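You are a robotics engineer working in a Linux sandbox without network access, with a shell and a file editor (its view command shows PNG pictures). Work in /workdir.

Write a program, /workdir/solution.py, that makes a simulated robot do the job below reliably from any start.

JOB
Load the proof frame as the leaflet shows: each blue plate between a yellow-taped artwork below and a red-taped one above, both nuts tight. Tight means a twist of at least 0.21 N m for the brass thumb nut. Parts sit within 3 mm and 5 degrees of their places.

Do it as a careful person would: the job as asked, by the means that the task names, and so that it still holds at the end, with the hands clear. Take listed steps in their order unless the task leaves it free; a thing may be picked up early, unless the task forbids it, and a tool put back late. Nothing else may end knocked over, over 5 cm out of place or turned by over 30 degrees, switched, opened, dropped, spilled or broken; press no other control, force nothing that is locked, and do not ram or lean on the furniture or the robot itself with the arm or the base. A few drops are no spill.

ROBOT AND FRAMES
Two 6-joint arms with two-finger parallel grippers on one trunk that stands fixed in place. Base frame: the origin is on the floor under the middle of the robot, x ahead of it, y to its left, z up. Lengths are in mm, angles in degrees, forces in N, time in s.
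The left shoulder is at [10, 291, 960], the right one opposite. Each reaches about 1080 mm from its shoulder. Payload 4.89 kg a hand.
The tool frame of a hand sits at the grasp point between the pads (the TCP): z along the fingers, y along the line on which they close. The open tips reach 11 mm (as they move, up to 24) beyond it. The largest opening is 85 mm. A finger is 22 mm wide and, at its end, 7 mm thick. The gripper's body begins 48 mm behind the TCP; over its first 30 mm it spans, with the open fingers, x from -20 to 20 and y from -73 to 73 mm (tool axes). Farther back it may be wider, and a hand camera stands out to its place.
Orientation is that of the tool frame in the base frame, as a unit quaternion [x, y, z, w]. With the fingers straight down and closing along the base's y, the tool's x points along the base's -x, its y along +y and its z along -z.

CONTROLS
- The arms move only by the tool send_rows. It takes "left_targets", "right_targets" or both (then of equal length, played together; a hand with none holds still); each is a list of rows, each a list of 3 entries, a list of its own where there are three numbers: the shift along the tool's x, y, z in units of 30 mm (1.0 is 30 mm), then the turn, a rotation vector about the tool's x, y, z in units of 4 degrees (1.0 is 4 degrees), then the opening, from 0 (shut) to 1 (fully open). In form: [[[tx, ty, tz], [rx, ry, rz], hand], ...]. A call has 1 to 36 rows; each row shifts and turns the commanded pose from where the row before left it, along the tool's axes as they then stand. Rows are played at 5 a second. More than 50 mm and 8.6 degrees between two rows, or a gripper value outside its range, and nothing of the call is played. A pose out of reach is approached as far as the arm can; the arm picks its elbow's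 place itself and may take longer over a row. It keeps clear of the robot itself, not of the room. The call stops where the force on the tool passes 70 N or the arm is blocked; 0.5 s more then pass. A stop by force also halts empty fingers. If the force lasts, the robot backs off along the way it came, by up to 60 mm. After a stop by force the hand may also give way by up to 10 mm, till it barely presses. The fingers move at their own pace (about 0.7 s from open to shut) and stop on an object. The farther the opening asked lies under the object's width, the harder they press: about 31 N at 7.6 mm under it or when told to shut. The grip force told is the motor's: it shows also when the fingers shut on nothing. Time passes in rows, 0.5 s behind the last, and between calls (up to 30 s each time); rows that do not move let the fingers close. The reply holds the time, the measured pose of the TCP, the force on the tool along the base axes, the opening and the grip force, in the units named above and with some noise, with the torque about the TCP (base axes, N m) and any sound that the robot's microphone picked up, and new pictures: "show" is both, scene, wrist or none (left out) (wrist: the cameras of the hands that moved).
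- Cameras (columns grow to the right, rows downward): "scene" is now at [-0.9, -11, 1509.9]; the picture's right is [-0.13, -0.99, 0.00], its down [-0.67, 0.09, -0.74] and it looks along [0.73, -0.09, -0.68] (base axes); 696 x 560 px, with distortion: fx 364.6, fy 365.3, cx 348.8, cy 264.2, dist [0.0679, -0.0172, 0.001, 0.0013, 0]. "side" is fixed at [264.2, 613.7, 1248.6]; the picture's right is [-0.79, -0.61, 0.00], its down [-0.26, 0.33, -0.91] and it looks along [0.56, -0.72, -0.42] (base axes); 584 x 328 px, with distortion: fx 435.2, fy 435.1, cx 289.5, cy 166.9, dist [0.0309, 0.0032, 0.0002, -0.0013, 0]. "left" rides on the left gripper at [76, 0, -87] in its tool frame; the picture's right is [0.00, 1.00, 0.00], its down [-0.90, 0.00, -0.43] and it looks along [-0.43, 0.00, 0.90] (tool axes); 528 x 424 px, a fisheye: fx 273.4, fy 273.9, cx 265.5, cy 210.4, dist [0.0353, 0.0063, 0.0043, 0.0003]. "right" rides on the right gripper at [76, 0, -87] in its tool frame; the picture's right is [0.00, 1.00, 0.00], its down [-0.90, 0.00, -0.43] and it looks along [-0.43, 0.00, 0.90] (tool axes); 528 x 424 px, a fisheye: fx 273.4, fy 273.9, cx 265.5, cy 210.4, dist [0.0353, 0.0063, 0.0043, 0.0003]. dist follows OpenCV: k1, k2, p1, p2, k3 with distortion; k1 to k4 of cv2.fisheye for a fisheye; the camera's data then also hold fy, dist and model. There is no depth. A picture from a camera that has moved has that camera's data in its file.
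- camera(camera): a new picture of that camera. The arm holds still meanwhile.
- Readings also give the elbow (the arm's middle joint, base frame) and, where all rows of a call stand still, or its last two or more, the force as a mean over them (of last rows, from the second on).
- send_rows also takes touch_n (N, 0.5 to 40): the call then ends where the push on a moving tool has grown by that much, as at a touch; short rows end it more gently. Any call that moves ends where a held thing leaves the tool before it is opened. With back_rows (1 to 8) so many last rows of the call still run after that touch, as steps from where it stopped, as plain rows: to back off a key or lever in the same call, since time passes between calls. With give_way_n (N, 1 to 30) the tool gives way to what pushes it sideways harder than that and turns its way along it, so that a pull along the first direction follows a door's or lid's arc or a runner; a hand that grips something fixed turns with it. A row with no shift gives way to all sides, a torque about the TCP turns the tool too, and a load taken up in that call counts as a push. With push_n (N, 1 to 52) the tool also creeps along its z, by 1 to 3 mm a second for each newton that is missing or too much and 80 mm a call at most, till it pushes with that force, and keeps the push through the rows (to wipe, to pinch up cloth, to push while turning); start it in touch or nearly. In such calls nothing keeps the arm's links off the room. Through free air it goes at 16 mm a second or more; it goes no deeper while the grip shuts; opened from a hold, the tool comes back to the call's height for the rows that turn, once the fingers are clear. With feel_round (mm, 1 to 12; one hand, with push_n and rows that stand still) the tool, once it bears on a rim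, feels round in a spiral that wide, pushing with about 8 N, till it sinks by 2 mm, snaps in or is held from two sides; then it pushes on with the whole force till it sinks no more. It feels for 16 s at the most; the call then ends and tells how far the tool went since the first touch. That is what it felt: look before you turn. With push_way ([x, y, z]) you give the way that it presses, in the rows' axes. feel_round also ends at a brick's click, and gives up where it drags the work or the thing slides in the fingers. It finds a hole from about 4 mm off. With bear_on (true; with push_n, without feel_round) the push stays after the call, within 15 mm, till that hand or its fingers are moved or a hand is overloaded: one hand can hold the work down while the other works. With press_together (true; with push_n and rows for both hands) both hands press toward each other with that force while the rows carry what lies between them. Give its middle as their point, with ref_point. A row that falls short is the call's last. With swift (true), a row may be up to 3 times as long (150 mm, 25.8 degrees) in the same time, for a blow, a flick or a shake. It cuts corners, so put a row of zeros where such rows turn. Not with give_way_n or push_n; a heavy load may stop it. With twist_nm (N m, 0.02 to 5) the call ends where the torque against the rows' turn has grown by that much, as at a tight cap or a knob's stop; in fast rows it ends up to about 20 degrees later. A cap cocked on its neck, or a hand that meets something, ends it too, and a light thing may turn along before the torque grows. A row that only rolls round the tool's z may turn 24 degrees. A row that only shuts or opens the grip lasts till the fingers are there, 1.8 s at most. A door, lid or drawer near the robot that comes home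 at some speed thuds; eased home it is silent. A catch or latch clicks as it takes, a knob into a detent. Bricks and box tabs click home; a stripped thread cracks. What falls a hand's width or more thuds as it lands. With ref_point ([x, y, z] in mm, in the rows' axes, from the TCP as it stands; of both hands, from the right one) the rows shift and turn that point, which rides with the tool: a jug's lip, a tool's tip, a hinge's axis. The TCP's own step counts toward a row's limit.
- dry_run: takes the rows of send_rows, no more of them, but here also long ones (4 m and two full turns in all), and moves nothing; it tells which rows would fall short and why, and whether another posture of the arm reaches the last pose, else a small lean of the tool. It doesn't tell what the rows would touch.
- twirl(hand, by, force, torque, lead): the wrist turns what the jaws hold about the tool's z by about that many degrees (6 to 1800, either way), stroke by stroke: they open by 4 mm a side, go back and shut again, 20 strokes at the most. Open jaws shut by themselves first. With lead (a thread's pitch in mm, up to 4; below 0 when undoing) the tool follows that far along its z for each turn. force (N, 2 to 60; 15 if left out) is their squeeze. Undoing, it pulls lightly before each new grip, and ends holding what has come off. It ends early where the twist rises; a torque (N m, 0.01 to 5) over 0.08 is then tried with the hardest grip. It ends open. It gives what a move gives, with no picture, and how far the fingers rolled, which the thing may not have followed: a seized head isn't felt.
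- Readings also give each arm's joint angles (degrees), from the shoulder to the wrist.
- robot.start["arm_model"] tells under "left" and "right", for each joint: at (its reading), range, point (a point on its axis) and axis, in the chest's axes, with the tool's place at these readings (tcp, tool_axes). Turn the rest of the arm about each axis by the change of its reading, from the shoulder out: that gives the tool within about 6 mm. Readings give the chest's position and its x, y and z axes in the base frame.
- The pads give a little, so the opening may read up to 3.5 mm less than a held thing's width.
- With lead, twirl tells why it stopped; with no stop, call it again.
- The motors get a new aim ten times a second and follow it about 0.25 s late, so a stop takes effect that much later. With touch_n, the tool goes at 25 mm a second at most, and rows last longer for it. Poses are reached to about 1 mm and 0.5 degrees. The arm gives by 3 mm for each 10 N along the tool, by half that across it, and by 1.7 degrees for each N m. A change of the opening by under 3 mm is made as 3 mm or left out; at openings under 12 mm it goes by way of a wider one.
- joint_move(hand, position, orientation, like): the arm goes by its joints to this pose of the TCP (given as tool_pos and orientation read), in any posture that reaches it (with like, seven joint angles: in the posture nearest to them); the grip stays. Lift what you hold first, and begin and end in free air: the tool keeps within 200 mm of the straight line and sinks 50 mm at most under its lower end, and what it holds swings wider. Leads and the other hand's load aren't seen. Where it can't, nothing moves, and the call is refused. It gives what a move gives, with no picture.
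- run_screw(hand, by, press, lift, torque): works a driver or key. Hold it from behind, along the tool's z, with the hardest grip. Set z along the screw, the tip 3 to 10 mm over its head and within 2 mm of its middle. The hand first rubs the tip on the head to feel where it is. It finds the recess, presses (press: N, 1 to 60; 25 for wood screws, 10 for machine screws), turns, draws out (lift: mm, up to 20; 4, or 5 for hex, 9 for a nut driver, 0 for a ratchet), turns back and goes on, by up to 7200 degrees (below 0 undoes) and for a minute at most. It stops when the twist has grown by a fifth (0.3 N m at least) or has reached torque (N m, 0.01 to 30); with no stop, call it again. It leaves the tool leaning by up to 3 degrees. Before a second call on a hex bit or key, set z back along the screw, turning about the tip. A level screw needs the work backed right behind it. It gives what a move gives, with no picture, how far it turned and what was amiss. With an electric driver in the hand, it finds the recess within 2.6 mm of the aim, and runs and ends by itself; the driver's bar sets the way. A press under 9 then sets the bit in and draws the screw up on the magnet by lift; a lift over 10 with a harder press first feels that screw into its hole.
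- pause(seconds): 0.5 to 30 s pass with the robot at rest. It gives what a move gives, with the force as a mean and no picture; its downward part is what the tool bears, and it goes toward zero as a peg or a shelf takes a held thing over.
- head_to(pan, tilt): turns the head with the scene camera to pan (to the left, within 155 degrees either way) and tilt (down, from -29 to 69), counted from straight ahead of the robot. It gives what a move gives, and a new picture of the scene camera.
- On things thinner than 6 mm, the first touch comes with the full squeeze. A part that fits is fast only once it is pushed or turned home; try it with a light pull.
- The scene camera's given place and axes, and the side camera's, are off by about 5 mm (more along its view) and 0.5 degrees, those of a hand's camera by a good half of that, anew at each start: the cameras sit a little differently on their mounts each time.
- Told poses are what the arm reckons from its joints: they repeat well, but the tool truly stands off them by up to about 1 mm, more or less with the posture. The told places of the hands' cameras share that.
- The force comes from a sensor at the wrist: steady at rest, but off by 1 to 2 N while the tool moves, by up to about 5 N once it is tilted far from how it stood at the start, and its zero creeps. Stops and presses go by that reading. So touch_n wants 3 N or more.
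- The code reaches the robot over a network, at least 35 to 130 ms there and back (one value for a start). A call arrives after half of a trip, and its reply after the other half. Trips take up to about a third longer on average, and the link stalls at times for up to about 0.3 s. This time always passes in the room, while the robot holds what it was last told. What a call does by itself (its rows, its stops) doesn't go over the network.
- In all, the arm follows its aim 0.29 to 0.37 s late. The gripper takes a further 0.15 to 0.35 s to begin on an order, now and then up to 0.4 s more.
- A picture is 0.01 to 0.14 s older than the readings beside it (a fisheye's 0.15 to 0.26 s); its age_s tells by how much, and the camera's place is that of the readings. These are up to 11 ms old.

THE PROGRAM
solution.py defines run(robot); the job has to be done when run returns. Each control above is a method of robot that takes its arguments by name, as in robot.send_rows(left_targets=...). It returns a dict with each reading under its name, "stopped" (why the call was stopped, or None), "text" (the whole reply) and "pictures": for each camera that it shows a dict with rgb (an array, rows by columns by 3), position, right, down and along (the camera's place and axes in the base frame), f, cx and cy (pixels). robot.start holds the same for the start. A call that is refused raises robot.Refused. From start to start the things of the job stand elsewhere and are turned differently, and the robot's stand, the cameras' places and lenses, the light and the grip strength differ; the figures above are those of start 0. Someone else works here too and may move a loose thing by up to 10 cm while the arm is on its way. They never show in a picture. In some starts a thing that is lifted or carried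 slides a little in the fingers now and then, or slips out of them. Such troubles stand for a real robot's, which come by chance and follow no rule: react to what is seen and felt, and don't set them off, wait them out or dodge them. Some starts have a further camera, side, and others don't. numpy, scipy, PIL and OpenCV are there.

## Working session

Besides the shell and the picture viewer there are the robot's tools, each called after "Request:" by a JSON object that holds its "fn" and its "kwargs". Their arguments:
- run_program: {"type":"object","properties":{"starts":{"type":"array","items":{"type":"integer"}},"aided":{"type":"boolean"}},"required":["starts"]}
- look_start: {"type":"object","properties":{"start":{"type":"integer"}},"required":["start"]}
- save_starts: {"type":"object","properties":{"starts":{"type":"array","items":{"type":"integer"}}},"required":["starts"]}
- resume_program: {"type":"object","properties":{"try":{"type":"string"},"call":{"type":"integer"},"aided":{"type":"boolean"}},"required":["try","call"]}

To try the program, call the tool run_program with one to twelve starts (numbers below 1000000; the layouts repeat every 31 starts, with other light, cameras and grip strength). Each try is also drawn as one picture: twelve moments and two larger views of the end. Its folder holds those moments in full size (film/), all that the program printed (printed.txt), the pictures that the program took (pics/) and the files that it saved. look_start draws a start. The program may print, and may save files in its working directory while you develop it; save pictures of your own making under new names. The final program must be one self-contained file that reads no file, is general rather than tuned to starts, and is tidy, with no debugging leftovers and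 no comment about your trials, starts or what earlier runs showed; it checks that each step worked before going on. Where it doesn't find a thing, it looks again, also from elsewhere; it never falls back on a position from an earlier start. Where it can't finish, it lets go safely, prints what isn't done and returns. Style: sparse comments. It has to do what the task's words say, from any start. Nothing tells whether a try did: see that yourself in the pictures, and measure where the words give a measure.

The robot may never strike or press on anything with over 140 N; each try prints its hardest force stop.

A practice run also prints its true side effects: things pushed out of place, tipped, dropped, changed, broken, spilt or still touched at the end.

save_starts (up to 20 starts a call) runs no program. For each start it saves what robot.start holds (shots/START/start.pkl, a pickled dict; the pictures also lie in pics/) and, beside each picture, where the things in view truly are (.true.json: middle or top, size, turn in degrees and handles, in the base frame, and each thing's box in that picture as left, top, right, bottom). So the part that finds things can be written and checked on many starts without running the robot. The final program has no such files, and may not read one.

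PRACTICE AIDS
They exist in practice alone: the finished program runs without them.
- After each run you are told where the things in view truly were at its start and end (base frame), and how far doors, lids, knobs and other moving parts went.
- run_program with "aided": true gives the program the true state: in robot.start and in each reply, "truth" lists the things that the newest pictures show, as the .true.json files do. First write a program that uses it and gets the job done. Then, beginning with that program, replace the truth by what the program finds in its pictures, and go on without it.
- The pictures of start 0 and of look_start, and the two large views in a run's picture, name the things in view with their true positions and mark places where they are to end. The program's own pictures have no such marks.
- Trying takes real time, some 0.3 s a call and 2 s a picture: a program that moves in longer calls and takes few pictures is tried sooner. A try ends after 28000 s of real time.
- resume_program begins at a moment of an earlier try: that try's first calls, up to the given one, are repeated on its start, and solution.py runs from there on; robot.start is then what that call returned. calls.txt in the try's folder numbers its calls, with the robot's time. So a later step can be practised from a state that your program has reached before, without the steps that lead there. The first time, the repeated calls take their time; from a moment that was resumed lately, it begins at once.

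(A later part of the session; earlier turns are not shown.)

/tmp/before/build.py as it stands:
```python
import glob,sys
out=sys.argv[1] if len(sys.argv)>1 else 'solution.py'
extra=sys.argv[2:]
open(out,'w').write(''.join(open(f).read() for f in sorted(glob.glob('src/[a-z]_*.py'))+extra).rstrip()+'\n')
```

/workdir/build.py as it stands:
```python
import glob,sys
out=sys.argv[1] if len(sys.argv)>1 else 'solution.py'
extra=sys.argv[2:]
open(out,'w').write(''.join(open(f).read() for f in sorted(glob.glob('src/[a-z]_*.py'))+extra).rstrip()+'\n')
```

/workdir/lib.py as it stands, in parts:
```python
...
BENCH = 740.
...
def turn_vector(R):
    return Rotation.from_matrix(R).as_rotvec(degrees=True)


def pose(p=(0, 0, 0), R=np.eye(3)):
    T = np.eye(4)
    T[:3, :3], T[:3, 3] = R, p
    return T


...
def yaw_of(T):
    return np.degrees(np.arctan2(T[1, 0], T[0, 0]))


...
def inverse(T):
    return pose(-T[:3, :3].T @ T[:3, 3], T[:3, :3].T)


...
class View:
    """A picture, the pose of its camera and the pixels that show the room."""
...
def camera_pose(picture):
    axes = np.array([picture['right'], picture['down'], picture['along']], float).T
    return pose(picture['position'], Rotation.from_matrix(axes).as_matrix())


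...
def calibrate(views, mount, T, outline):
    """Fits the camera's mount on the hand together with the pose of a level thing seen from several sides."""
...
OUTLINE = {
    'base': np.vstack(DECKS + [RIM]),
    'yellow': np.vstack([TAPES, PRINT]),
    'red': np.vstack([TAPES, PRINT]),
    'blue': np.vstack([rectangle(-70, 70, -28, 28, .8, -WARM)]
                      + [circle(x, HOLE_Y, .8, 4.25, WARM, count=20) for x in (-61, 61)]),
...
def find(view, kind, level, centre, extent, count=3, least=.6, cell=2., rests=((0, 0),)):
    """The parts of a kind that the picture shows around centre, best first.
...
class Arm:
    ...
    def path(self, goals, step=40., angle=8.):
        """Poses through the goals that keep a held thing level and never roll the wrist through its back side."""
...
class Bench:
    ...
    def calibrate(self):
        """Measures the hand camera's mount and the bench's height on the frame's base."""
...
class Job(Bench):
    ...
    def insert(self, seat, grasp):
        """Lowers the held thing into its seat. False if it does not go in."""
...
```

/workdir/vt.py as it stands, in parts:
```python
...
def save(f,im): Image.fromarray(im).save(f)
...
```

```bash
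cd /workdir && cat src/f_bench.py
```

```text
# ---------------------------------------------------------------- getting round the bench

PARKED = {'left': hand_pose((450, 500, 1000)), 'right': hand_pose((340, -330, 860))}
CRUISE = 85.
COUNT = {'meter': 1, 'nut': 2, 'yellow': 2, 'blue': 2, 'red': 2}


def fallen(kind):
    """The heights and rolls at which a flat part may lie after a fall."""
    rests = [(height, 0) for height in (8, 25, 42, 55)] + [(0, roll) for roll in (-55, -30, 30, 55)]
    return [] if kind in ROUND else rests + [(8, 180)] * (kind in ARTWORKS)


def best_find(finds, good, name):
    """The best pose that a series of looks finds. The series ends with the first good fit."""
    best, most = None, 0
    for found in finds:
        best, most = max([(best, most)] + found, key=lambda f: f[1])
        if most > good:
            break
    if best is None:
        raise Trouble(f'{name} is not in sight')
    return best


class Bench:
    """What stands on the bench, and how the arms move and look above it."""

    def __init__(self, robot):
        self.robot = robot
        self.arms = {hand: Arm(robot, hand) for hand in HANDS}
        self.arm = self.arms['right']
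        self.base = self.holder = None
        self.fixtures, self.loose, self.seated, self.tight = [], [], [], []
        self.lookouts, self.tried, self.failed = [], [], []
        self.margin, self.stuck = MARGIN, False
        self.stage = self.wanted = self.last_seen = self.taken_at = None
        self.wall = self.front = -np.inf

    def placed(self):
        return [Thing(kind, self.base.T @ seat) for kind, seat in self.seated]

    def things(self):
        return [self.base] + self.fixtures + self.loose + self.placed()

    def in_hand(self):
        return [Thing(self.arm.held.kind, self.arm.carried())] if self.arm.held else []

    def hands(self):
        return sorted(HANDS, key=lambda hand: hand != self.arm.hand)

    def nearest_hand(self, p):
        return max(HANDS, key=lambda hand: spare_reach(hand, hand_pose(p)) + 60 * (hand == self.arm.hand))

    def within_reach(self, T):
        T = shifted(T, [0, max(0, self.wall - 3 - wrist_of(T)[1]), 0])
        while spare_reach(self.arm.hand, T) < 1:
            back = (SHOULDER[self.arm.hand] - wrist_of(T)) * [1, 1, 0]
            T = shifted(T, 2 * back / norm(back))
        return T

    def follow(self, *goals, **options):
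        """Moves along a route, bent inward where it leaves the arm's reach."""
        step = 30. if self.arm.held else 45.
        self.arm.move(*map(self.within_reach, self.arm.path(goals, step - 4, 7.)), step=step, **options)

    def relief(self, *without):
        things = [thing for thing in self.things() if thing not in without and thing.kind not in without]
        return Relief(things, self.arm.level, self.front, self.margin)

    def floor(self, kind):
        """What a fallen round part may rest on. It rolls under loose sheets."""
        things = [self.base] + [thing for thing in self.fixtures + self.placed() if thing.kind not in (kind, 'leaflet')]
        return Relief(things, self.arm.level)

    def at_height(self, T, height):
        """T with the lowest point of the hand and its load at this height above the bench."""
        return raised(T, self.arm.level + height - self.arm.lowest(T))

    def headroom(self, route):
        """How high to travel along a route: a load is carried no higher than it has to be."""
        if not self.arm.held:
            return CRUISE
        relief, points = self.relief(), self.arm.points()
        clearance = 26 if self.arm.held.kind == 'lid' else 14
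        return min(CRUISE, clearance + max(relief.lift_to_clear(apply(self.at_height(T, 0), points))
                                           for T in self.arm.path(route, 12, 4)))

    def travel(self, goal, opening=None):
        """Up, across above everything on the way, and gently down to the goal."""
        arm, route = self.arm, [goal]
        if arm.held and abs(yaw_and_lean(goal)[0] - yaw_and_lean(arm.aim)[0]) > 45:
            spot = goal[:3, 3] - (50, 0, 0)
            route = [pose(spot, arm.aim[:3, :3]), pose(spot, goal[:3, :3]), goal]
        elif arm.held and arm.held.kind in LAYERS and arm.aim[0, 3] > goal[0, 3] + 20:
            route = [pose((goal[0, 3], *arm.aim[1:3, 3]), arm.aim[:3, :3]), goal]
        if arm.held and not arm.holds_flat():
            route = arm.path(route, 1000, 19)
        height = self.headroom(route)
        start, *route = (max(T, self.at_height(T, height), key=lambda T: T[2, 3]) for T in [arm.aim] + route)
        if start[2, 3] > arm.aim[2, 3] + 2:
            self.follow(start)
        if opening is not None:
            arm.asked = opening
        if route[-1][2, 3] > goal[2, 3] + 2:
            self.follow(*route)
            self.follow(goal, rest=2, touch_n=6)
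        else:
            self.follow(*route, rest=2)

    def use(self, hand):
        if hand != self.arm.hand:
            self.travel(PARKED[self.arm.hand], 85)
            self.arm = self.arms[hand]
            self.relevel()
        return self.arm

    def relevel(self):
        """Each arm reckons the bench's height a little differently."""
        rise = self.arm.level - self.base.T[2, 3]
        for thing in [self.base] + self.fixtures + self.loose:
            thing.T = raised(thing.T, rise)

    def look_from(self, p, yaw=0., lean=(0, 0), most_lean=20):
        """A picture with the hand at p, leaning or staying short if that is too far."""
        back = (SHOULDER[self.arm.hand] - p)[:2]
        for extra in range(0, most_lean + 1, 5):
            T = hand_pose(p, yaw, lean + extra * back / norm(back))
            if spare_reach(self.arm.hand, T) > 3:
                break
        self.travel(T, None if self.arm.held else 85)
        return hide(self.arm.look(), self.in_hand())

    def sight_base(self):
        """The frame's base as the head camera sees it."""
        views = (View(self.robot.head_to(pan=pan, tilt=tilt)['pictures']['scene'])
                 for pan, tilt in ((-12, 42), (-30, 42), (8, 42), (-12, 30)))
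        finds = (find(view, 'base', BENCH, (820, -100), (250, 500), 3, .35, 3.) for view in views)
        return Thing('base', best_find(finds, .55, 'the frame'))

    def calibrate(self):
        """Measures the hand camera's mount and the bench's height on the frame's base."""
        arm, side = self.arm, SIDE[self.arm.hand]
        for attempt in range(3):
            shots = [((-25, 10, 190), 0, 0), ((-25, 170, 190), 0, 0), ((0, 95, 115), -90, 0), ((0, 95, 115), 0, -20),
                     ((0, 95, 115), 90, 0)]
            views = [self.look_from(self.base.T[:3, 3] + (x - 20 * attempt, y * side, z), yaw, (lean, 0))
                     for (x, y, z), yaw, lean in shots]
            for T, _ in find(views[0], 'base', BENCH, self.base.T[:2, 3], 40 + 50 * attempt, 2, .4, 3.)[:1]:
                mount, T, share = calibrate(views, arm.mount, T, OUTLINE['base'])
                if share > .7 - .1 * attempt:
                    arm.mount, arm.level = mount, T[2, 3]
                    self.relevel()
                    self.base.T = T
                    self.lookouts += [(arm.hand, view) for view in views[:2]]
                    return
        raise Trouble(f'the {arm.hand} camera does not make out the frame')

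    def fit_base(self, views, T, reaches=(4, 2)):
        over = [Thing(kind, T @ seat) for kind, seat in self.seated] + self.in_hand() + self.known('lid')
        views = [hide(view, over) for view in views]
        return fit(views, T, OUTLINE['base'], (0, 1, 5), reaches, (1, 1, 1, .3, .3, .3), .12)

    def check_base(self, views):
        """Keeps the pose of the base up to date. False if it does not show where it was."""
        T, share = self.fit_base(views, self.base.T)
        if share > .5:
            self.base.T = T
        return share > .5

    def base_in(self, view):
        """The poses at which a picture may show the base. Its long edges also fit a little way off."""
        last = self.base.T
        fits = [self.fit_base([view], last)]
        for T, _ in find(view, 'base', self.arm.level, last[:2, 3], 130, 4, .25, 3.):
            T = T @ flat(0, 0, 0, 180 * (T[:3, 0] @ last[:3, 0] < 0))
            fits += [self.fit_base([view], T @ pose((x, 0, 0)), (8, 4, 2)) for x in (-12, 0, 12)]
        return [(T, share) for T, share in fits if share > .5]

    def find_base(self):
        offsets = (-25, 0, 200), (-60, 80 * SIDE[self.arm.hand], 260), (-110, 0, 150)
        finds = (self.base_in(self.look_from(self.base.T[:3, 3] + offset)) for offset in offsets)
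        self.base.T = best_find(finds, .75, 'the frame')

    def scan(self, view, lost=None):
        """Brings the list of loose parts up to date with a picture from high above. A lost one may lie in any way."""
        centre = view.T[:2, 3] + 110 * view.T[:2, 2] / norm(view.T[:2, 2])
        for kind, count in (COUNT | {'lid': 1} if lost == 'lid' else COUNT).items():
            places = [thing.T for thing in self.placed() if thing.kind == kind]
            if len(places) == count:
                continue
            rests = [(0, 0)] if kind in ROUND else [(8, 0)] if kind != lost else fallen(kind)
            least = .74 if kind in LAYERS else .62
            highest = STUD_TOP + 5 if kind == lost else DECK + 14
            found = [T for T, _ in find(view, kind, self.arm.level, centre, (230, 300), 4, least, rests=rests)
                     if all(apart(T, place) > 25 for place in places) and share_in_view(view, kind, T) > .75
                     and -8 < underside(Thing(kind, T)) - self.arm.level < highest]
            for thing in self.known(kind):
                gone = share_in_view(view, kind, thing.T) == 1 and refit([view], kind, thing.T)[1] < .3
                if gone or any(apart(T, thing.T) < 25 or count == 1 for T in found):
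                    self.loose.remove(thing)
            self.loose += [Thing(kind, T) for T in found[:count]]

    def known(self, kind):
        return [thing for thing in self.loose if thing.kind == kind]

    def sockets(self):
        return [self.holder.T @ pose((x, 0, 0)) for x in SOCKETS]

    def in_holder(self, thing):
        return thing.kind == 'pin' and any(norm((T - thing.T)[:3, 3]) < 3 for T in self.sockets())

    def find_near_base(self, kind, height, offset, extent, good):
        """The pose of the lid or of the holder, at a height above the bench and about this offset from the base."""
        p = self.base.T[:3, 3]
        views = (hide(self.look_from(p + place), [self.base])
                 for place in ((0, 0, 190), (-60, 50, 230), (30, -40, 170), (-90, 90, 150)))
        finds = (find(view, kind, self.arm.level + height, p[:2] + offset, extent, 4, good - .2) for view in views)
        return best_find(finds, good, f'the {NAME[kind]}')

    def check_holder(self, view):
        """Keeps the poses of the holder and of the pins in it up to date."""
        T, share = refit([view], 'holder', self.holder.T)
        if share < .7:
            found = self.find_near_base('holder', 0, (0, 0), 260, .75)
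            T = T if apart(T, found) < 2.5 else found
        for pin in [pin for pin in self.loose if self.in_holder(pin)]:
            pin.T = T @ inverse(self.holder.T) @ pin.T
        self.holder.T = T

    def look_round(self, thing):
        """Measures a round part that may lie in any way. False if it is not there."""
        middle = middle_of(thing)
        above = np.r_[middle[:2], max(middle[2] + 60, self.arm.level + 78)]
        views = [self.look_from(above + offset, most_lean=30) for offset in ((20, -60, 0), (20, 60, 0), (65, 0, 0))]
        standing_pin = thing.kind == 'pin' and tilt_of(thing.T) < 1
        guesses = self.floor(thing.kind).guesses(thing.kind, middle[:2], 5 if standing_pin else 14)
        T, share = locate(views, thing.kind, guesses[guesses[:, 1, 2] == 1] if standing_pin else guesses)
        faint = share < (.25 if thing.kind != 'pin' else .02 if standing_pin else .07)
        if faint or self.is_mounted(Thing(thing.kind, T)):
            return False
        thing.T = T
        return True

    def is_mounted(self, thing):
        """Whether what looks like a loose round part is a seated one, or a stud that resembles a pin."""
        places = [other.T for other in self.placed() if other.kind == thing.kind]
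        places += [self.base.T @ pose((x, 0, 0)) for x in STUDS if thing.kind == 'pin']
        return any(norm(middle_of(thing)[:2] - T[:2, 3]) < .8 * SIZE[thing.kind][1] for T in places)

    def on_rails(self, views, T):
        """The lid's pose if it lies level on rails."""
        return fit(views, flat(*T[:2, 3], self.arm.level + RAIL_TOP, yaw_of(T)), OUTLINE['lid'])[0]

    def survey_middle(self):
        """Finds the lid on its stand and the holder of the pins."""
        view = self.look_from(self.base.T[:3, 3] + (0, 0, 190))
        self.scan(view)
        lid = self.on_rails([view], self.find_near_base('lid', RAIL_TOP, (120, 0), (90, 140), .72))
        self.holder = Thing('holder', self.find_near_base('holder', 0, (0, 0), 260, .75))
        stand = flat(*lid[:2, 3], self.arm.level, yaw_of(lid) + 180 * (lid[0, 1] < 0))
        self.fixtures += [self.holder, Thing('stand', stand)] + [Thing('leaflet', stand @ T) for T in LEAFLETS]
        self.loose += [Thing('lid', lid)] + [Thing('pin', T) for T in self.sockets()]
        self.wall = stand[1, 3] - 265

    def survey_side(self):
        """Finds the sheets and their rack on the side of the arm in use."""
        side, racks = SIDE[self.arm.hand], []
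        for x, y, z in ((-70, 270, 250), (30, 300, 230), (-30, 220, 200)):
            view = self.look_from(self.base.T[:3, 3] + (x, y * side, z), most_lean=5)
            self.lookouts.append((self.arm.hand, view))
            self.scan(view)
            sheets = [thing for thing in self.loose
                      if thing.kind in LAYERS and (thing.T - self.base.T)[1, 3] * side > 150]
            if sheets:
                centre = self.base.T[0, 3], np.median([thing.T[1, 3] for thing in sheets])
                opaque = [self.base] + self.known('blue')
                racks.append(find_rack(hide(view, opaque), self.arm.level, centre, 0))
            if len(sheets) >= 3 and len(racks) >= 2:
                break
        T, share = max(racks, key=lambda f: f[1], default=(None, 0))
        if share > .15:
            self.fixtures.append(Thing('rack', T))

    def find_front(self):
        """Measures where the bench's front edge is."""
        edge = line((0, 90, 0), (0, -90, 0), BRIGHT)
        for y in (-140, 0, 140):
            T = flat(self.holder.T[0, 3] - 80, self.holder.T[1, 3] + y, self.arm.level)
            view = self.look_from(T[:3, 3] + (130, 0, 150))
            T, share = fit([view], T, edge, (0,), (30, 12, 4, 2))
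            if share > .8:
                self.front = T[0, 3]
                return
        raise Trouble("the bench's edge is not in sight")

    def survey(self):
        for hand in HANDS:
            self.arm = self.arms[hand]
            self.travel(PARKED[hand], 85)
        self.base = self.sight_base()
        self.wall = self.base.T[1, 3] - 228
        self.calibrate()
        self.survey_middle()
        self.survey_side()
        self.use('left')
        self.calibrate()
        self.survey_side()

    def count_pins(self):
        """Looks which sockets of the holder have a pin."""
        self.use(self.nearest_hand(self.holder.T[:3, 3]))
        view = self.look_from(self.holder.T[:3, 3] + (10, 0, 130))
        self.check_holder(view)
        self.loose = [thing for thing in self.loose if not self.in_holder(thing)]
        self.loose += [Thing('pin', T) for T in self.sockets() if is_filled(view, raised(T, 12))]

    def pick_out(self, kind, pictures):
        """Looks for a tumbled round part in pairs of pictures from the survey and from now."""
        others = [thing for thing in self.things() if thing.kind in ROUND + ('leaflet',)]
        if kind == 'pin':
            others += [Thing('pin', T) for T in self.sockets()]
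            sights = [(hide(view, others, 5), changes(before, view, self.arm.level)) for before, view in pictures]
        else:
            sheets = [thing for thing in self.loose if thing.kind in LAYERS]
            views = [hide(view, others + sheets) for _, view in pictures]
            sights = [(view, tint(view, kind)) for view in views]
        guesses = self.floor(kind).guesses(kind, self.base.T[:2, 3] - (20, 0), (200, 440), 2.5)
        for thing in others:
            guesses = guesses[norm(guesses[:, 0, :2] - thing.T[:2, 3]) > 10]
        guesses = likeliest(sights, kind, guesses)
        for guess in sorted(guesses, key=lambda guess: sum(norm(guess[0] - p) < 12 for p in self.tried))[:3]:
            self.tried.append(guess[0])
            thing = Thing(kind, round_pose(kind, *guess))
            self.use(self.nearest_hand(guess[0] + 70 * UP))
            if self.look_round(thing):
                self.loose.append(thing)
                return

    def sweep(self, kind):
        """Looks for a part that has gone missing, from all the places of the survey."""
        count, pictures = len(self.known(kind)), []
        if kind == 'pin':
            self.count_pins()
        hands = self.hands()
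        for hand, before in sorted(self.lookouts, key=lambda lookout: hands.index(lookout[0])):
            if len(self.known(kind)) > count:
                return
            self.use(hand)
            self.travel(before.tool, 85)
            view = self.arm.look()
            pictures.append((before, view))
            self.scan(view, kind)
        if kind in ROUND and len(self.known(kind)) <= count:
            self.pick_out(kind, pictures)
        for x, side in itertools.product((50, -90), (1, -1)):
            if kind not in ROUND and len(self.known(kind)) <= count:
                p = self.base.T[:3, 3] + (x, 150 * side, 190)
                self.use(self.nearest_hand(p))
                self.scan(self.look_from(p, -90 * side), kind)
        if len(self.known(kind)) <= count:
            raise Trouble(f'a {NAME[kind]} is nowhere in sight')
```

```bash
cd /workdir && cat src/b_view.py
```

```text
# ---------------------------------------------------------------- pictures

def tip_length(opening):
    """How far the fingertips reach beyond the TCP."""
    return np.interp(opening, [0, 15, 29, 40, 56, 70, 85], [23.8, 24.2, 23.5, 22.5, 19.8, 16.2, 10.9])


def gripper_blocks(opening):
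    """The gripper as blocks (the four corners of one end, then of the other) in the tool frame."""
    tip, w = tip_length(opening), opening / 2

    def block(*levels):
        return [(sx * x, y, z) for x, ys, z in levels for sx in (-1, 1) for y in ys]

    blocks = [block((15, (-38, 38), -56), (37, (-38, 38), -70)), block((37, (-38, 38), -70), (38, (-42, 42), -140))]
    for s in (-1, 1):
        blocks.append(block((11, (s * w, s * (w + 7)), tip), (11, (s * w, s * (w + 7)), tip - 18)))
        blocks.append(block((6, (s * w, s * (w + 12)), tip - 5), (6, (s * w, s * (w + 15)), tip - 30)))
        blocks.append(block((11, (s * w, s * (w + 7)), tip - 18), (14, (s * w, s * (w + 22)), tip - 40)))
        blocks.append(block((16, (s * (w + 1), s * (w + 24)), tip - 41), (20, (s * 10, s * (45 + w * .6)), -66)))
    return [np.array(b, float) for b in blocks]


class View:
    """A picture, the pose of its camera and the pixels that show the room."""

    def __init__(self, picture, tool=None, mount=None, opening=85):
        self.f = np.array([picture['f'], picture['fy']])
        self.centre = np.array([picture['cx'], picture['cy']])
        self.dist = np.array(picture['dist'], float)
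        self.fisheye = picture['model'] == 'fisheye'
        self.tool = tool
        self.T = camera_pose(picture) if tool is None else tool @ mount
        rgb = picture['rgb'].astype(np.float32)
        v, u = np.indices(rgb.shape[:2])
        self.mask = np.hypot(u - self.centre[0], v - self.centre[1]) < .575 * rgb.shape[1]
        self.mask[:3], self.mask[-3:], self.mask[:, :3], self.mask[:, -3:] = False, False, False, False
        if tool is not None:
            self.mask = self.without([apply(tool, block) for block in gripper_blocks(opening)], 4).mask
        self.rgb = rgb / self.white(rgb)

    def without(self, blocks, margin=2):
        """This view with blocks blanked out."""
        hidden = np.zeros(self.mask.shape, np.uint8)
        for corners in blocks:
            steps = np.linspace(0, 1, 2 + int(np.ptp(corners, axis=0).max() / 20))
            for pair in zip(steps, steps[1:]):
                piece = np.vstack([corners[:4] + s * (corners[4:] - corners[:4]) for s in pair])
                uv = self.project((piece[:, None] + piece[None]).reshape(-1, 3) / 2)
                cv2.fillConvexPoly(hidden, cv2.convexHull(uv.round().astype(np.int32)), 1)
        view = copy.copy(self)
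        view.mask = self.mask & (cv2.dilate(hidden, np.ones((2 * margin + 1,) * 2, np.uint8)) == 0)
        return view

    def white(self, rgb):
        """The colour of the pale surfaces, which make up most of a picture."""
        seen = rgb[self.mask][::7] + 1
        level = seen.mean(1)
        pale = (level > np.percentile(level, 45)) & (np.ptp(seen, axis=1) < .35 * level)
        return np.median(seen[pale] if pale.sum() > 50 else seen, axis=0)

    def pixels(self, c):
        d = self.dist
        if self.fisheye:
            r = np.hypot(c[..., 0], c[..., 1]) + 1e-9
            a = np.arctan2(r, c[..., 2])
            q = a * a
            xy = c[..., :2] * (a * (1 + q * (d[0] + q * (d[1] + q * (d[2] + q * d[3])))) / r)[..., None]
        else:
            x, y = np.moveaxis(np.clip(c[..., :2] / np.maximum(c[..., 2:], 1), -1.7, 1.7), -1, 0)
            q = x * x + y * y
            k = 1 + q * (d[0] + q * (d[1] + q * d[4]))
            xy = np.stack([x * k + 2 * d[2] * x * y + d[3] * (q + 2 * x * x),
                           y * k + 2 * d[3] * x * y + d[2] * (q + 2 * y * y)], -1)
        return xy * self.f + self.centre

    def project(self, P):
        return self.pixels(apply(inverse(self.T), P))

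    def cells(self, uv):
        return tuple(np.moveaxis(np.clip(uv[..., ::-1] + .5, 0, np.subtract(self.mask.shape, 1)).astype(int), -1, 0))

    def read(self, uv):
        """Colours at pixel positions (rows x columns x 2), and whether they show the room."""
        uv = np.ascontiguousarray(uv, np.float32)
        values = cv2.remap(self.rgb, uv, None, cv2.INTER_LINEAR)
        return values, cv2.remap(self.mask.view(np.uint8), uv, None, cv2.INTER_NEAREST) > 0

    def colours(self, P):
        values, seen = self.read(self.project(P)[None])
        return values[0], seen[0]


def camera_pose(picture):
    axes = np.array([picture['right'], picture['down'], picture['along']], float).T
    return pose(picture['position'], Rotation.from_matrix(axes).as_matrix())


# ---------------------------------------------------------------- fitting outlines

# An outline is an array with a row for each edge point: place (3), outward normal (3),
# colour weights that are higher inside than outside (3), height of the wall below (or, if negative, above) the edge.
BRIGHT = np.array([1., 1., 1.]) / 3
DARK = -BRIGHT


def line(a, b, tone, wall=0., step=3.):
    """An edge from a to b with the inside on its left."""
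    a, b = np.array(a, float), np.array(b, float)
    n = max(2, int(norm(b - a) / step))
    P = a + np.linspace(1.5, norm(b - a) - 1.5, n)[:, None] * (b - a) / norm(b - a)
    out = np.cross(b - a, UP) / norm(b - a)
    return np.hstack([P, np.tile(np.r_[out, tone, wall], (n, 1))])


def rectangle(x0, x1, y0, y1, z, tone, wall=0., step=3.):
    corners = [(x0, y0, z), (x1, y0, z), (x1, y1, z), (x0, y1, z)]
    return np.vstack([line(a, b, tone, wall, step) for a, b in zip(corners, corners[1:] + corners[:1])])


def circle(x, y, z, r, tone, wall=0., count=24, span=(0, 360)):
    a = np.radians(np.linspace(*span, count, endpoint=False))
    out = np.stack([np.cos(a), np.sin(a), 0 * a], 1)
    return np.hstack([[x, y, z] + r * out, out, np.tile(np.r_[tone, wall], (count, 1))])


def trace(view, T, outline):
    """The outline in the picture: pixels, directions along and out, and which edges stand clear of their walls."""
    P, out = outline[:, :3], outline[:, 3:6]
    uv = view.project(apply(T, P))
    along = view.project(apply(T, P + np.cross(UP, out) * .2)) - uv
    along /= norm(along)[:, None] + 1e-9
    normal = along[:, ::-1] * [1, -1]
    normal *= np.sign(((view.project(apply(T, P + out * .2)) - uv) * normal).sum(1))[:, None]
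    wall = ((view.project(apply(T, P - UP * outline[:, 9:10])) - uv) * normal).sum(1)
    return uv, along, normal, (wall < .4) | ((wall > 3.5) & (outline[:, 6:9].sum(1) > .5))


def find_edges(view, T, outline, reach, least=.025):
    """Where the outline's edges are in the picture: rows used, pixels, normals, and how many were in view."""
    uv, along, normal, clear = trace(view, T, outline)
    offsets = np.arange(-reach - 1.5, reach + 1.6, .5)
    grid = uv[:, None] + offsets[:, None] * normal[:, None]
    strips = [view.read(grid + k * along[:, None]) for k in (-1, 0, 1)]
    profile = sum((values * outline[:, None, 6:9]).sum(2) for values, _ in strips) / 3
    middle = len(offsets) // 2
    seen = clear & strips[1][1][:, middle - 3:middle + 4].all(1)
    slope = -ndimage.gaussian_filter1d(profile, 1.3, axis=1, order=1, mode='nearest') * 2
    slope[~ndimage.binary_erosion(strips[1][1], np.ones((1, 5)), border_value=1)] = 0
    peaks = (slope[:, 1:-1] >= slope[:, :-2]) & (slope[:, 1:-1] > slope[:, 2:])
    merit = np.where(peaks, slope[:, 1:-1], 0) * np.exp(-(offsets[1:-1] / (reach + 1)) ** 2)
    best = merit.argmax(1) + 1
    rows = np.arange(len(outline))
    a, b, c = (slope[rows, best + k] for k in (-1, 0, 1))
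    shift = offsets[best] + .25 * (a - c) / np.minimum(a - 2 * b + c, -1e-9)
    used = seen & (merit.max(1) > 0) & (b > least)
    return used, (uv + shift[:, None] * normal)[used], normal[used], seen.sum()


def fit(views, T, outline, free=(0, 1, 5), reaches=(8, 4, 2), slack=(30, 30, 30, 15, 15, 15), least=.35):
    """Moves T along its free axes until the outline lies on the pictures' edges.

    Returns the pose and the share of the edge points in view that agree with it."""
    free, start = list(free), T
    slack = np.array(slack, float)[free]

    def moved(x):
        step = np.zeros(6)
        step[free] = x
        return nudge(start, step)

    x, share = np.zeros(len(free)), 0.
    for reach in reaches:
        found = [(v, *find_edges(v, moved(x), outline, reach)) for v in views]

        def misfit(x):
            T = moved(x)
            return np.concatenate([((v.project(apply(T, outline[used, :3])) - uv) * normal).sum(1)
                                   for v, used, uv, normal, _ in found] + [x / slack])

        result = least_squares(misfit, x, loss='cauchy', f_scale=reach / 5, max_nfev=15)
        x = result.x
        in_view = sum(f[4] for f in found)
        share = (np.abs(result.fun[:-len(x)]) < .8).sum() / max(in_view, least * len(outline))
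    return moved(x), share


def calibrate(views, mount, T, outline):
    """Fits the camera's mount on the hand together with the pose of a level thing seen from several sides."""
    slack = np.array([4, 4, 3, .4, .4, .4, 30, 30, 2, 15])

    def moved(x):
        for v in views:
            v.T = v.tool @ nudge(mount, x)
        return nudge(T, [*x[6:9], 0, 0, x[9]])

    x = np.zeros(10)
    found = [(v, *find_edges(v, fit([v], T, outline, reaches=(16, 8, 4))[0], outline, 3)) for v in views]
    for reach in (20, 6, 3, 2):
        if reach < 20:
            found = [(v, *find_edges(v, moved(x), outline, reach)) for v in views]

        def misfit(x):
            thing = moved(x)
            return np.concatenate([((v.project(apply(thing, outline[used, :3])) - uv) * normal).sum(1)
                                   for v, used, uv, normal, _ in found] + [x / slack])

        result = least_squares(misfit, x, loss='cauchy', f_scale=reach / 5, max_nfev=15)
        x = result.x
    return nudge(mount, x), moved(x), (np.abs(result.fun) < .8).sum() / max(sum(f[4] for f in found), 200)
```

```bash
cd /workdir && python - <<'E'
from PIL import Image
import glob
fs=sorted(glob.glob('runs/083_start362/pics/0[3-6]*_left.png'))
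ims=[Image.open(f).convert('RGB') for f in fs[:10]]
w,h=ims[0].size
M=Image.new('RGB',(w*4,h*3))
for i,im in enumerate(ims): M.paste(im,((i%4)*w,(i//4)*h))
for i,f in enumerate(['006_right','009_right']):
    M.paste(Image.open(f'runs/083_start362/pics/{f}.png').convert('RGB'),((2+i)*w,2*h))
M.save('tmp/m.png')
E
cat runs/083_start362/pics/034_left.json; cat rv.py; sed -n 1,140p src/d_arm.py
```

```text
{"position": [673.0, -238.1, 992.3], "right": [0.0269, 0.9712, -0.2368], "down": [0.7652, 0.1324, 0.6301], "along": [0.6433, -0.1981, -0.7396], "f": 273.4, "cx": 265.5, "cy": 210.4, "fy": 273.9, "dist": [0.0353, 0.0063, 0.0043, 0.0003], "model": "fisheye", "age_s": 0.163}"""load views of a run: V=views('runs/016_start0'); V[p] -> View"""
import glob,json,pickle,numpy as np
from PIL import Image
from lib import *
class Views:
    def __init__(s,run):
        s.files=[f for f in sorted(glob.glob(run+'/pics/*.png'),key=lambda f:int(f.split('/')[-1].split('_')[0])) if '/000_' not in f]; s.meta={}
        with open(run+'/views.pkl','rb') as f:
            while True:
                try: m=pickle.load(f); s.meta[m[0]]=m
                except EOFError: break
        s.files=s.files[len(s.files)-max(s.meta):] if len(s.files)>max(s.meta) else s.files
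    def rgb(s,p): return np.array(Image.open(s.files[p-1]).convert('RGB'))
    def __getitem__(s,p):
        d=json.load(open(s.files[p-1][:-3]+'json')); d['rgb']=s.rgb(p)
        if p not in s.meta: return View(d)
        m=s.meta[p]; return View(d,m[2],m[3],m[4])
if __name__=='__main__':
    import sys,ds
    V=Views(sys.argv[1]); ps=[int(a) for a in sys.argv[2:]]
    ds.mont([V.rgb(p) for p in ps],'tmp/m.png',min(3,len(ps)),ps,s=1 if len(ps)<=4 else .8)


# ---------------------------------------------------------------- arms

class Trouble(Exception):
    """A step went wrong and may be tried again."""


def leaning(lean):
    """The turn that tips the wrist toward the horizontal vector lean by its length in degrees."""
    return turn([-lean[1], lean[0], 0])


def hand_pose(p, yaw=0., lean=(0, 0)):
    """At yaw 0 the jaws close along y and the camera is on the robot's side."""
    return pose(p, leaning(lean) @ turn([0, 0, yaw]) @ DOWN)


def yaw_and_lean(T):
    back = -T[:3, 2]
    lean = back[:2] / (norm(back[:2]) + 1e-12) * np.degrees(np.arccos(np.clip(back[2], -1, 1)))
    return yaw_of(leaning(lean).T @ T[:3, :3] @ DOWN), lean


def wrist_of(T):
    return T[..., :3, 3] - 242 * T[..., :3, 2]


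def spare_reach(hand, T, lift=0.):
    """How much farther the elbow could stretch at these tool poses."""
    d = wrist_of(T) + lift * UP - SHOULDER[hand]
    heading = np.arctan2(d[..., 1], d[..., 0]) + SIDE[hand] * np.arcsin(134 / np.maximum(norm(d[..., :2]), 135))
    ahead = np.stack([np.cos(heading), np.sin(heading), 0 * heading], -1)
    link = np.cross(np.cross(UP, ahead), T[..., :3, 2])
    link *= (np.sign((link * ahead).sum(-1)) / norm(link))[..., None]
    d = d - 100 * link
    return 812 - np.hypot((d * ahead).sum(-1), d[..., 2])


def grip_width(kind, hold):
    """The width between the jaws, which may also take a round part by its ends and a flat one by its faces."""
    _, width, height = SIZE[kind]
    if kind in ROUND:
        return height if abs(hold[2, 1]) > .7 else width
    return np.abs(hold[1:3, 1]) @ (width, height)


def by_faces(kind, hold):
    return kind not in ROUND and abs(hold[2, 1]) > .7


class Arm:
    """One arm: its readings, its moves and what it holds."""

    def __init__(self, robot, hand):
        self.robot, self.hand = robot, hand
        self.update(robot.start)
        self.aim = self.T
        self.asked = min(self.opening, 85.)
        self.mount = inverse(self.T) @ camera_pose(robot.start['pictures'][hand])
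        self.level = BENCH
        self.held = None
        self.hold = None

    def update(self, reply):
        def reading(name):
            return reply.get(f'{self.hand}_{name}')

        self.T = pose(reading('tool_pos'), Rotation.from_quat(reading('orientation')).as_matrix())
        self.opening = reading('opening')
        self.force, self.moment = np.array(reading('force'), float), np.array(reading('moment'), float)
        joints = reading('joint angles')
        self.roll = SIDE[self.hand] * (joints[6] - joints[0])
        self.stopped = reply.get('stopped')

    def command(self, name, **arguments):
        reply = getattr(self.robot, name)(**arguments)
        self.update(reply)
        self.aim = self.T
        return reply

    def play(self, poses, openings=None, **options):
        """Sends the poses as rows. True if they ran to their end."""
        steps = list(zip(poses, [self.asked] * len(poses) if openings is None else openings))
        for first in range(0, len(steps), 36):
            rows, aim = [], self.aim
            for T, self.asked in steps[first:first + 36]:
                step = inverse(aim) @ T
                rows.append([list(step[:3, 3] / 30), list(turn_vector(step[:3, :3]) / 4), self.asked / 85])
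                aim = T
            self.command('send_rows', **{self.hand + '_targets': rows}, **options)
            if self.stopped:
                return False
            if 'push_n' not in options:
                error = inverse(aim) @ self.T
                share = 1. if norm(error[:3, 3]) > 3 else .25
                self.aim = nudge(aim, share * np.r_[error[:3, 3], turn_vector(error[:3, :3])])
        return True

    def path(self, goals, step=40., angle=8.):
        """Poses through the goals that keep a held thing level and never roll the wrist through its back side."""
        upright = np.eye(4)
        if self.holds_flat():
            upright = pose(R=self.hold[:3, :3].T @ turn([0, 0, yaw_and_lean(self.hold)[0]]) @ DOWN)
        start = self.aim[:3, 3]
        yaw0, lean0 = yaw_and_lean(self.aim @ upright)
        yaw0 = self.roll + wrap(yaw0 - self.roll)
        poses = []
        for goal in goals:
            yaw1, lean1 = yaw_and_lean(goal @ upright)
            if abs(wrap(yaw1 - yaw0)) < 20:
                yaw1 = yaw0 + wrap(yaw1 - yaw0)
            shift = goal[:3, 3] - start
            n = int(max(norm(shift) / step, (abs(yaw1 - yaw0) + norm(lean1 - lean0)) / angle)) + 1
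            poses += [hand_pose(start + s * shift, yaw0 + s * (yaw1 - yaw0), lean0 + s * (lean1 - lean0)) @ upright.T
                      for s in np.arange(1, n + 1) / n]
            start, yaw0, lean0 = goal[:3, 3], yaw1, lean1
        return poses

    def move(self, *goals, step=40., rest=0, **options):
        """A move through free air."""
        if not self.play(self.path(goals, step) + [goals[-1]] * rest, **options):
            raise Trouble(f'the {self.hand} arm {self.stopped}')

    def feel(self, goal, force=4., step=3.):
        """A slow move that ends at a touch. True if it touched."""
        return not self.play(self.path([goal], step, 2.), touch_n=force)

    def grip(self, opening, rows=3):
        self.play([self.aim] * rows, [float(np.clip(opening, 0, 85))] * rows)

    def press(self, force, rows=6, **options):
        """Pushes straight down."""
        self.play([self.aim] * rows, push_n=force, push_way=list(-self.aim[2, :3]), **options)

    def look(self):
        picture = self.robot.camera(camera=self.hand)['pictures'][self.hand]
        return View(picture, self.T, self.mount, self.opening)

    def grips(self, width):
```

View /workdir/tmp/m.png

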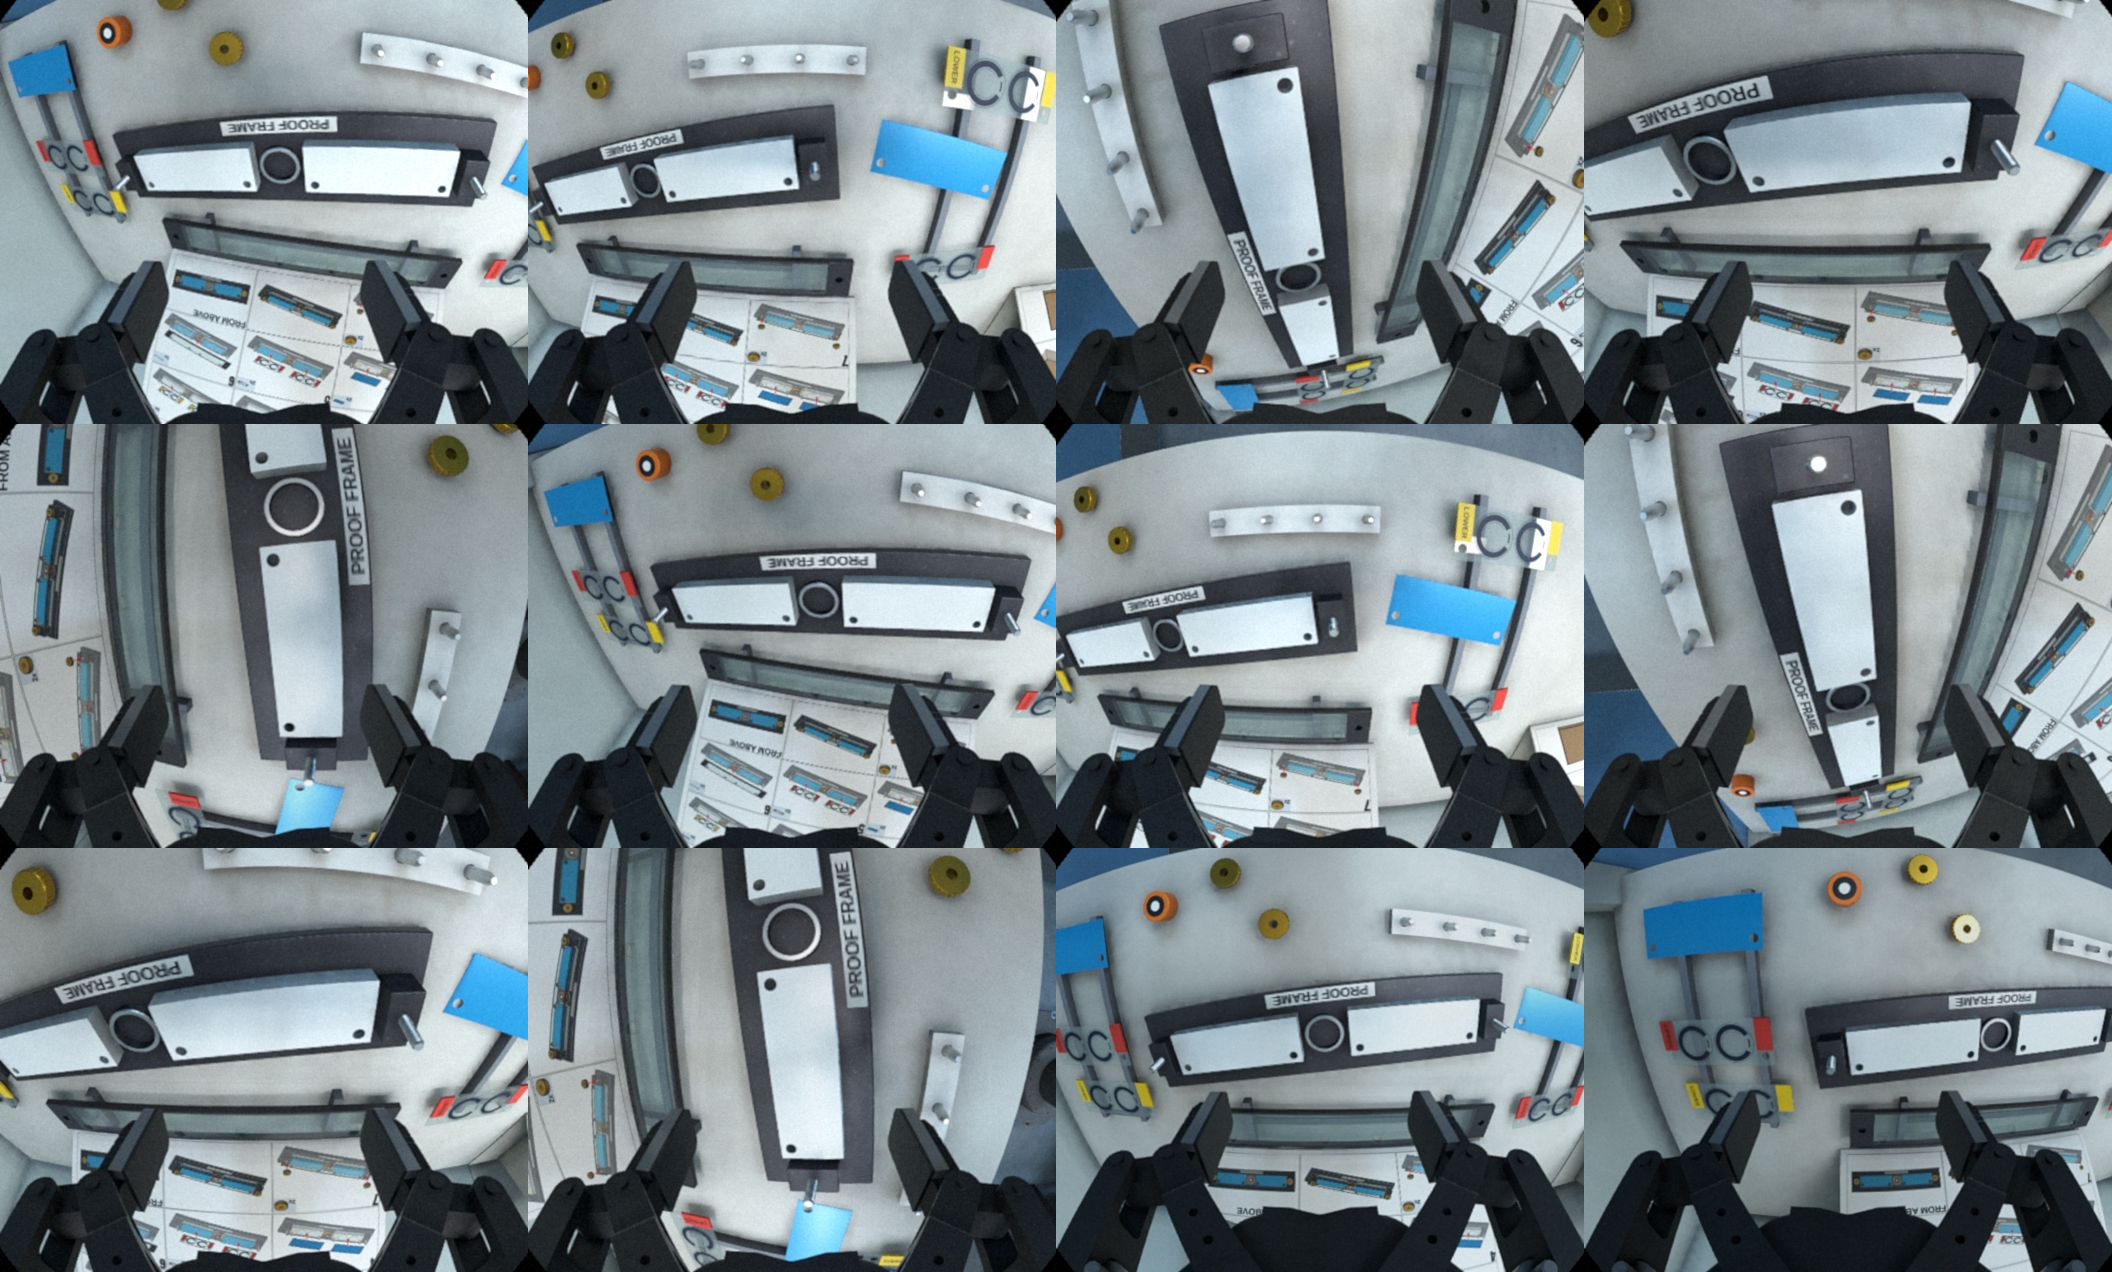

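```bash
cd /workdir && python build.py lib.py && grep -n "^def find" -A48 src/c_parts.py | sed -n 1,140p; cat > tmp/cal362.py <<'E'
import sys; sys.path.insert(0,'.')
import glob,json,pickle,numpy as np
from PIL import Image
from lib import *
np.set_printoptions(precision=2,suppress=True,linewidth=160)
st=pickle.load(open(sorted(glob.glob('shots/*/start.pkl'))[0],'rb'))
T0=pose(st['left_tool_pos'],Rotation.from_quat(st['left_orientation']).as_matrix())
mount=inverse(T0)@camera_pose(st['pictures']['left'])
print(mount)
def load(f):
    d=json.load(open(f[:-3]+'json')); d['rgb']=np.array(Image.open(f).convert('RGB'))
    return View(d,camera_pose(d)@inverse(mount),mount,85)
run='runs/083_start362'
for hand,n in (('right',1),('left',3)):
    fs=sorted(glob.glob(f'{run}/pics/*_{hand}.png'))[1:]
    for a in range(n):
        views=[load(f) for f in fs[5*a:5*a+5]]
        for i,v in enumerate(views):
            fd=find(v,'base',BENCH,(813,-284),40+50*a,2,.4,3.)
            print(hand,a,i,[(T[:3,3],round(yaw_of(T),1),round(s,2)) for T,s in fd])
        for T,_ in find(views[0],'base',BENCH,(813,-284),40+50*a,2,.4,3.)[:1]:
            m,T,s=calibrate(views,mount,T,OUTLINE['base'])
            d=inverse(mount)@m
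            print('  ->',T[:3,3],yaw_of(T),s,d[:3,3],turn_vector(d[:3,:3]))
E
python -u tmp/cal362.py
```

```text
180:def find(view, kind, level, centre, extent, count=3, least=.6, cell=2., rests=((0, 0),)):
181-    """The parts of a kind that the picture shows around centre, best first.
182-
183-    Each of the rests is a height above the level and a roll at which they may lie."""
184-    yaws = (0, 1) if kind in ROUND else (0, 360) if kind in ARTWORKS else (0, 180)
185-    starts = []
186-    for height, roll in rests:
187-        rest = rolled(kind, roll) if roll else np.eye(4)
188-        outline = outline_of(kind, rest)
189-        outline = np.hstack([apply(rest, outline[:, :3]), outline[:, 3:6] @ rest[:3, :3].T, outline[:, 6:]])
190-        starts += [T @ rest for T in search(view, outline, level + height, centre, extent, count, yaws, cell)]
191-    if kind in ('base', 'blue'):
192-        starts += [T @ flat(0, 0, 0, 180) for T in starts]
193-    starts += [T @ flat(0, -19, 0, 180) for T in starts if outline_of(kind, T) is TAPES]
194-    found = []
195-    for T, share in sorted((refit([view], kind, T, (5, 3, 2)) for T in starts), key=lambda f: -f[1]):
196-        if share > least and all(apart(T, other) > 22 for other, _ in found):
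197-            found.append((T, share))
198-    return found
199-
200-
201:def find_rack(view, level, centre, yaw):
202-    outline = OUTLINE['rack']
203-    clear = trace(view, flat(*centre[:2], level, yaw), outline)[3]
204-    fits = [fit([view], T @ pose((0, y, 0)), outline, reaches=(3, 2), least=.45)
205-            for T in search(view, outline[clear], level, centre, (90, 32), 3, (yaw - 6, yaw + 7), 1.5)
206-            for y in (-9, -4, 0, 4, 9)]
207-    return max(fits, key=lambda f: f[1], default=(None, 0))
208-
209-
210-def facing_its_holes(views, T):
211-    """The lid's pose, turned so that y points to its pin holes, where the glass's green tint is missing."""
212-    def redness(y):
213-        spots = [(x + dx, y + dy, 4) for x in PIN_HOLES[1:3] for dx in (-2, 0, 2) for dy in (-2, 0, 2)]
214-        total = 0.
215-        for view in views:
216-            (hole, seen), (glass, also) = (view.colours(apply(T, np.add(spots, (dx, 0, 0)))) for dx in (0, 14))
217-            total += ((hole - glass)[seen & also] @ [1, -1, 0]).sum()
218-        return total
219-
220-    return T if redness(HOLE_Y) >= redness(-HOLE_Y) else T @ flat(0, 0, 0, 180)
[[ -0.    -0.9   -0.43  76.1 ]
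 [  1.    -0.    -0.    -0.6 ]
 [  0.    -0.43   0.9  -86.4 ]
 [  0.     0.     0.     1.  ]]
right 0 0 [(array([ 807.96, -284.56,  740.  ]), np.float64(-83.0), np.float64(0.59)), (array([ 810.83, -307.71,  740.  ]), np.float64(-82.9), np.float64(0.47))]
right 0 1 [(array([ 807.78, -288.31,  740.  ]), np.float64(-83.0), np.float64(0.6)), (array([ 804.54, -262.02,  740.  ]), np.float64(-82.9), np.float64(0.53))]
right 0 2 [(array([ 811.84, -276.09,  740.  ]), np.float64(-83.0), np.float64(0.55)), (array([ 814.8 , -300.32,  740.  ]), np.float64(-83.0), np.float64(0.43))]
right 0 3 []
right 0 4 [(array([ 815.51, -290.08,  740.  ]), np.float64(-83.1), np.float64(0.47)), (array([ 818.54, -315.33,  740.  ]), np.float64(-83.0), np.float64(0.43))]
  -> [ 813.17 -283.35  740.61] -82.98467092980012 0.9736147757255936 [ 0.46  2.79 -3.31] [-0.62  0.29  0.1 ]
left 0 0 []
left 0 1 []
left 0 2 [(array([ 809.28, -288.49,  740.  ]), np.float64(-83.1), np.float64(0.4))]
left 0 3 []
left 0 4 []
left 1 0 []
left 1 1 [(array([ 814.59, -291.93,  740.  ]), np.float64(-82.9), np.float64(0.42))]
left 1 2 []
left 1 3 []
left 1 4 []
left 2 0 []
left 2 1 [(array([ 815.34, -292.05,  740.  ]), np.float64(-82.9), np.float64(0.43))]
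left 2 2 [(array([ 816.84, -300.89,  740.  ]), np.float64(-82.8), np.float64(0.43))]
left 2 3 []
left 2 4 []
```

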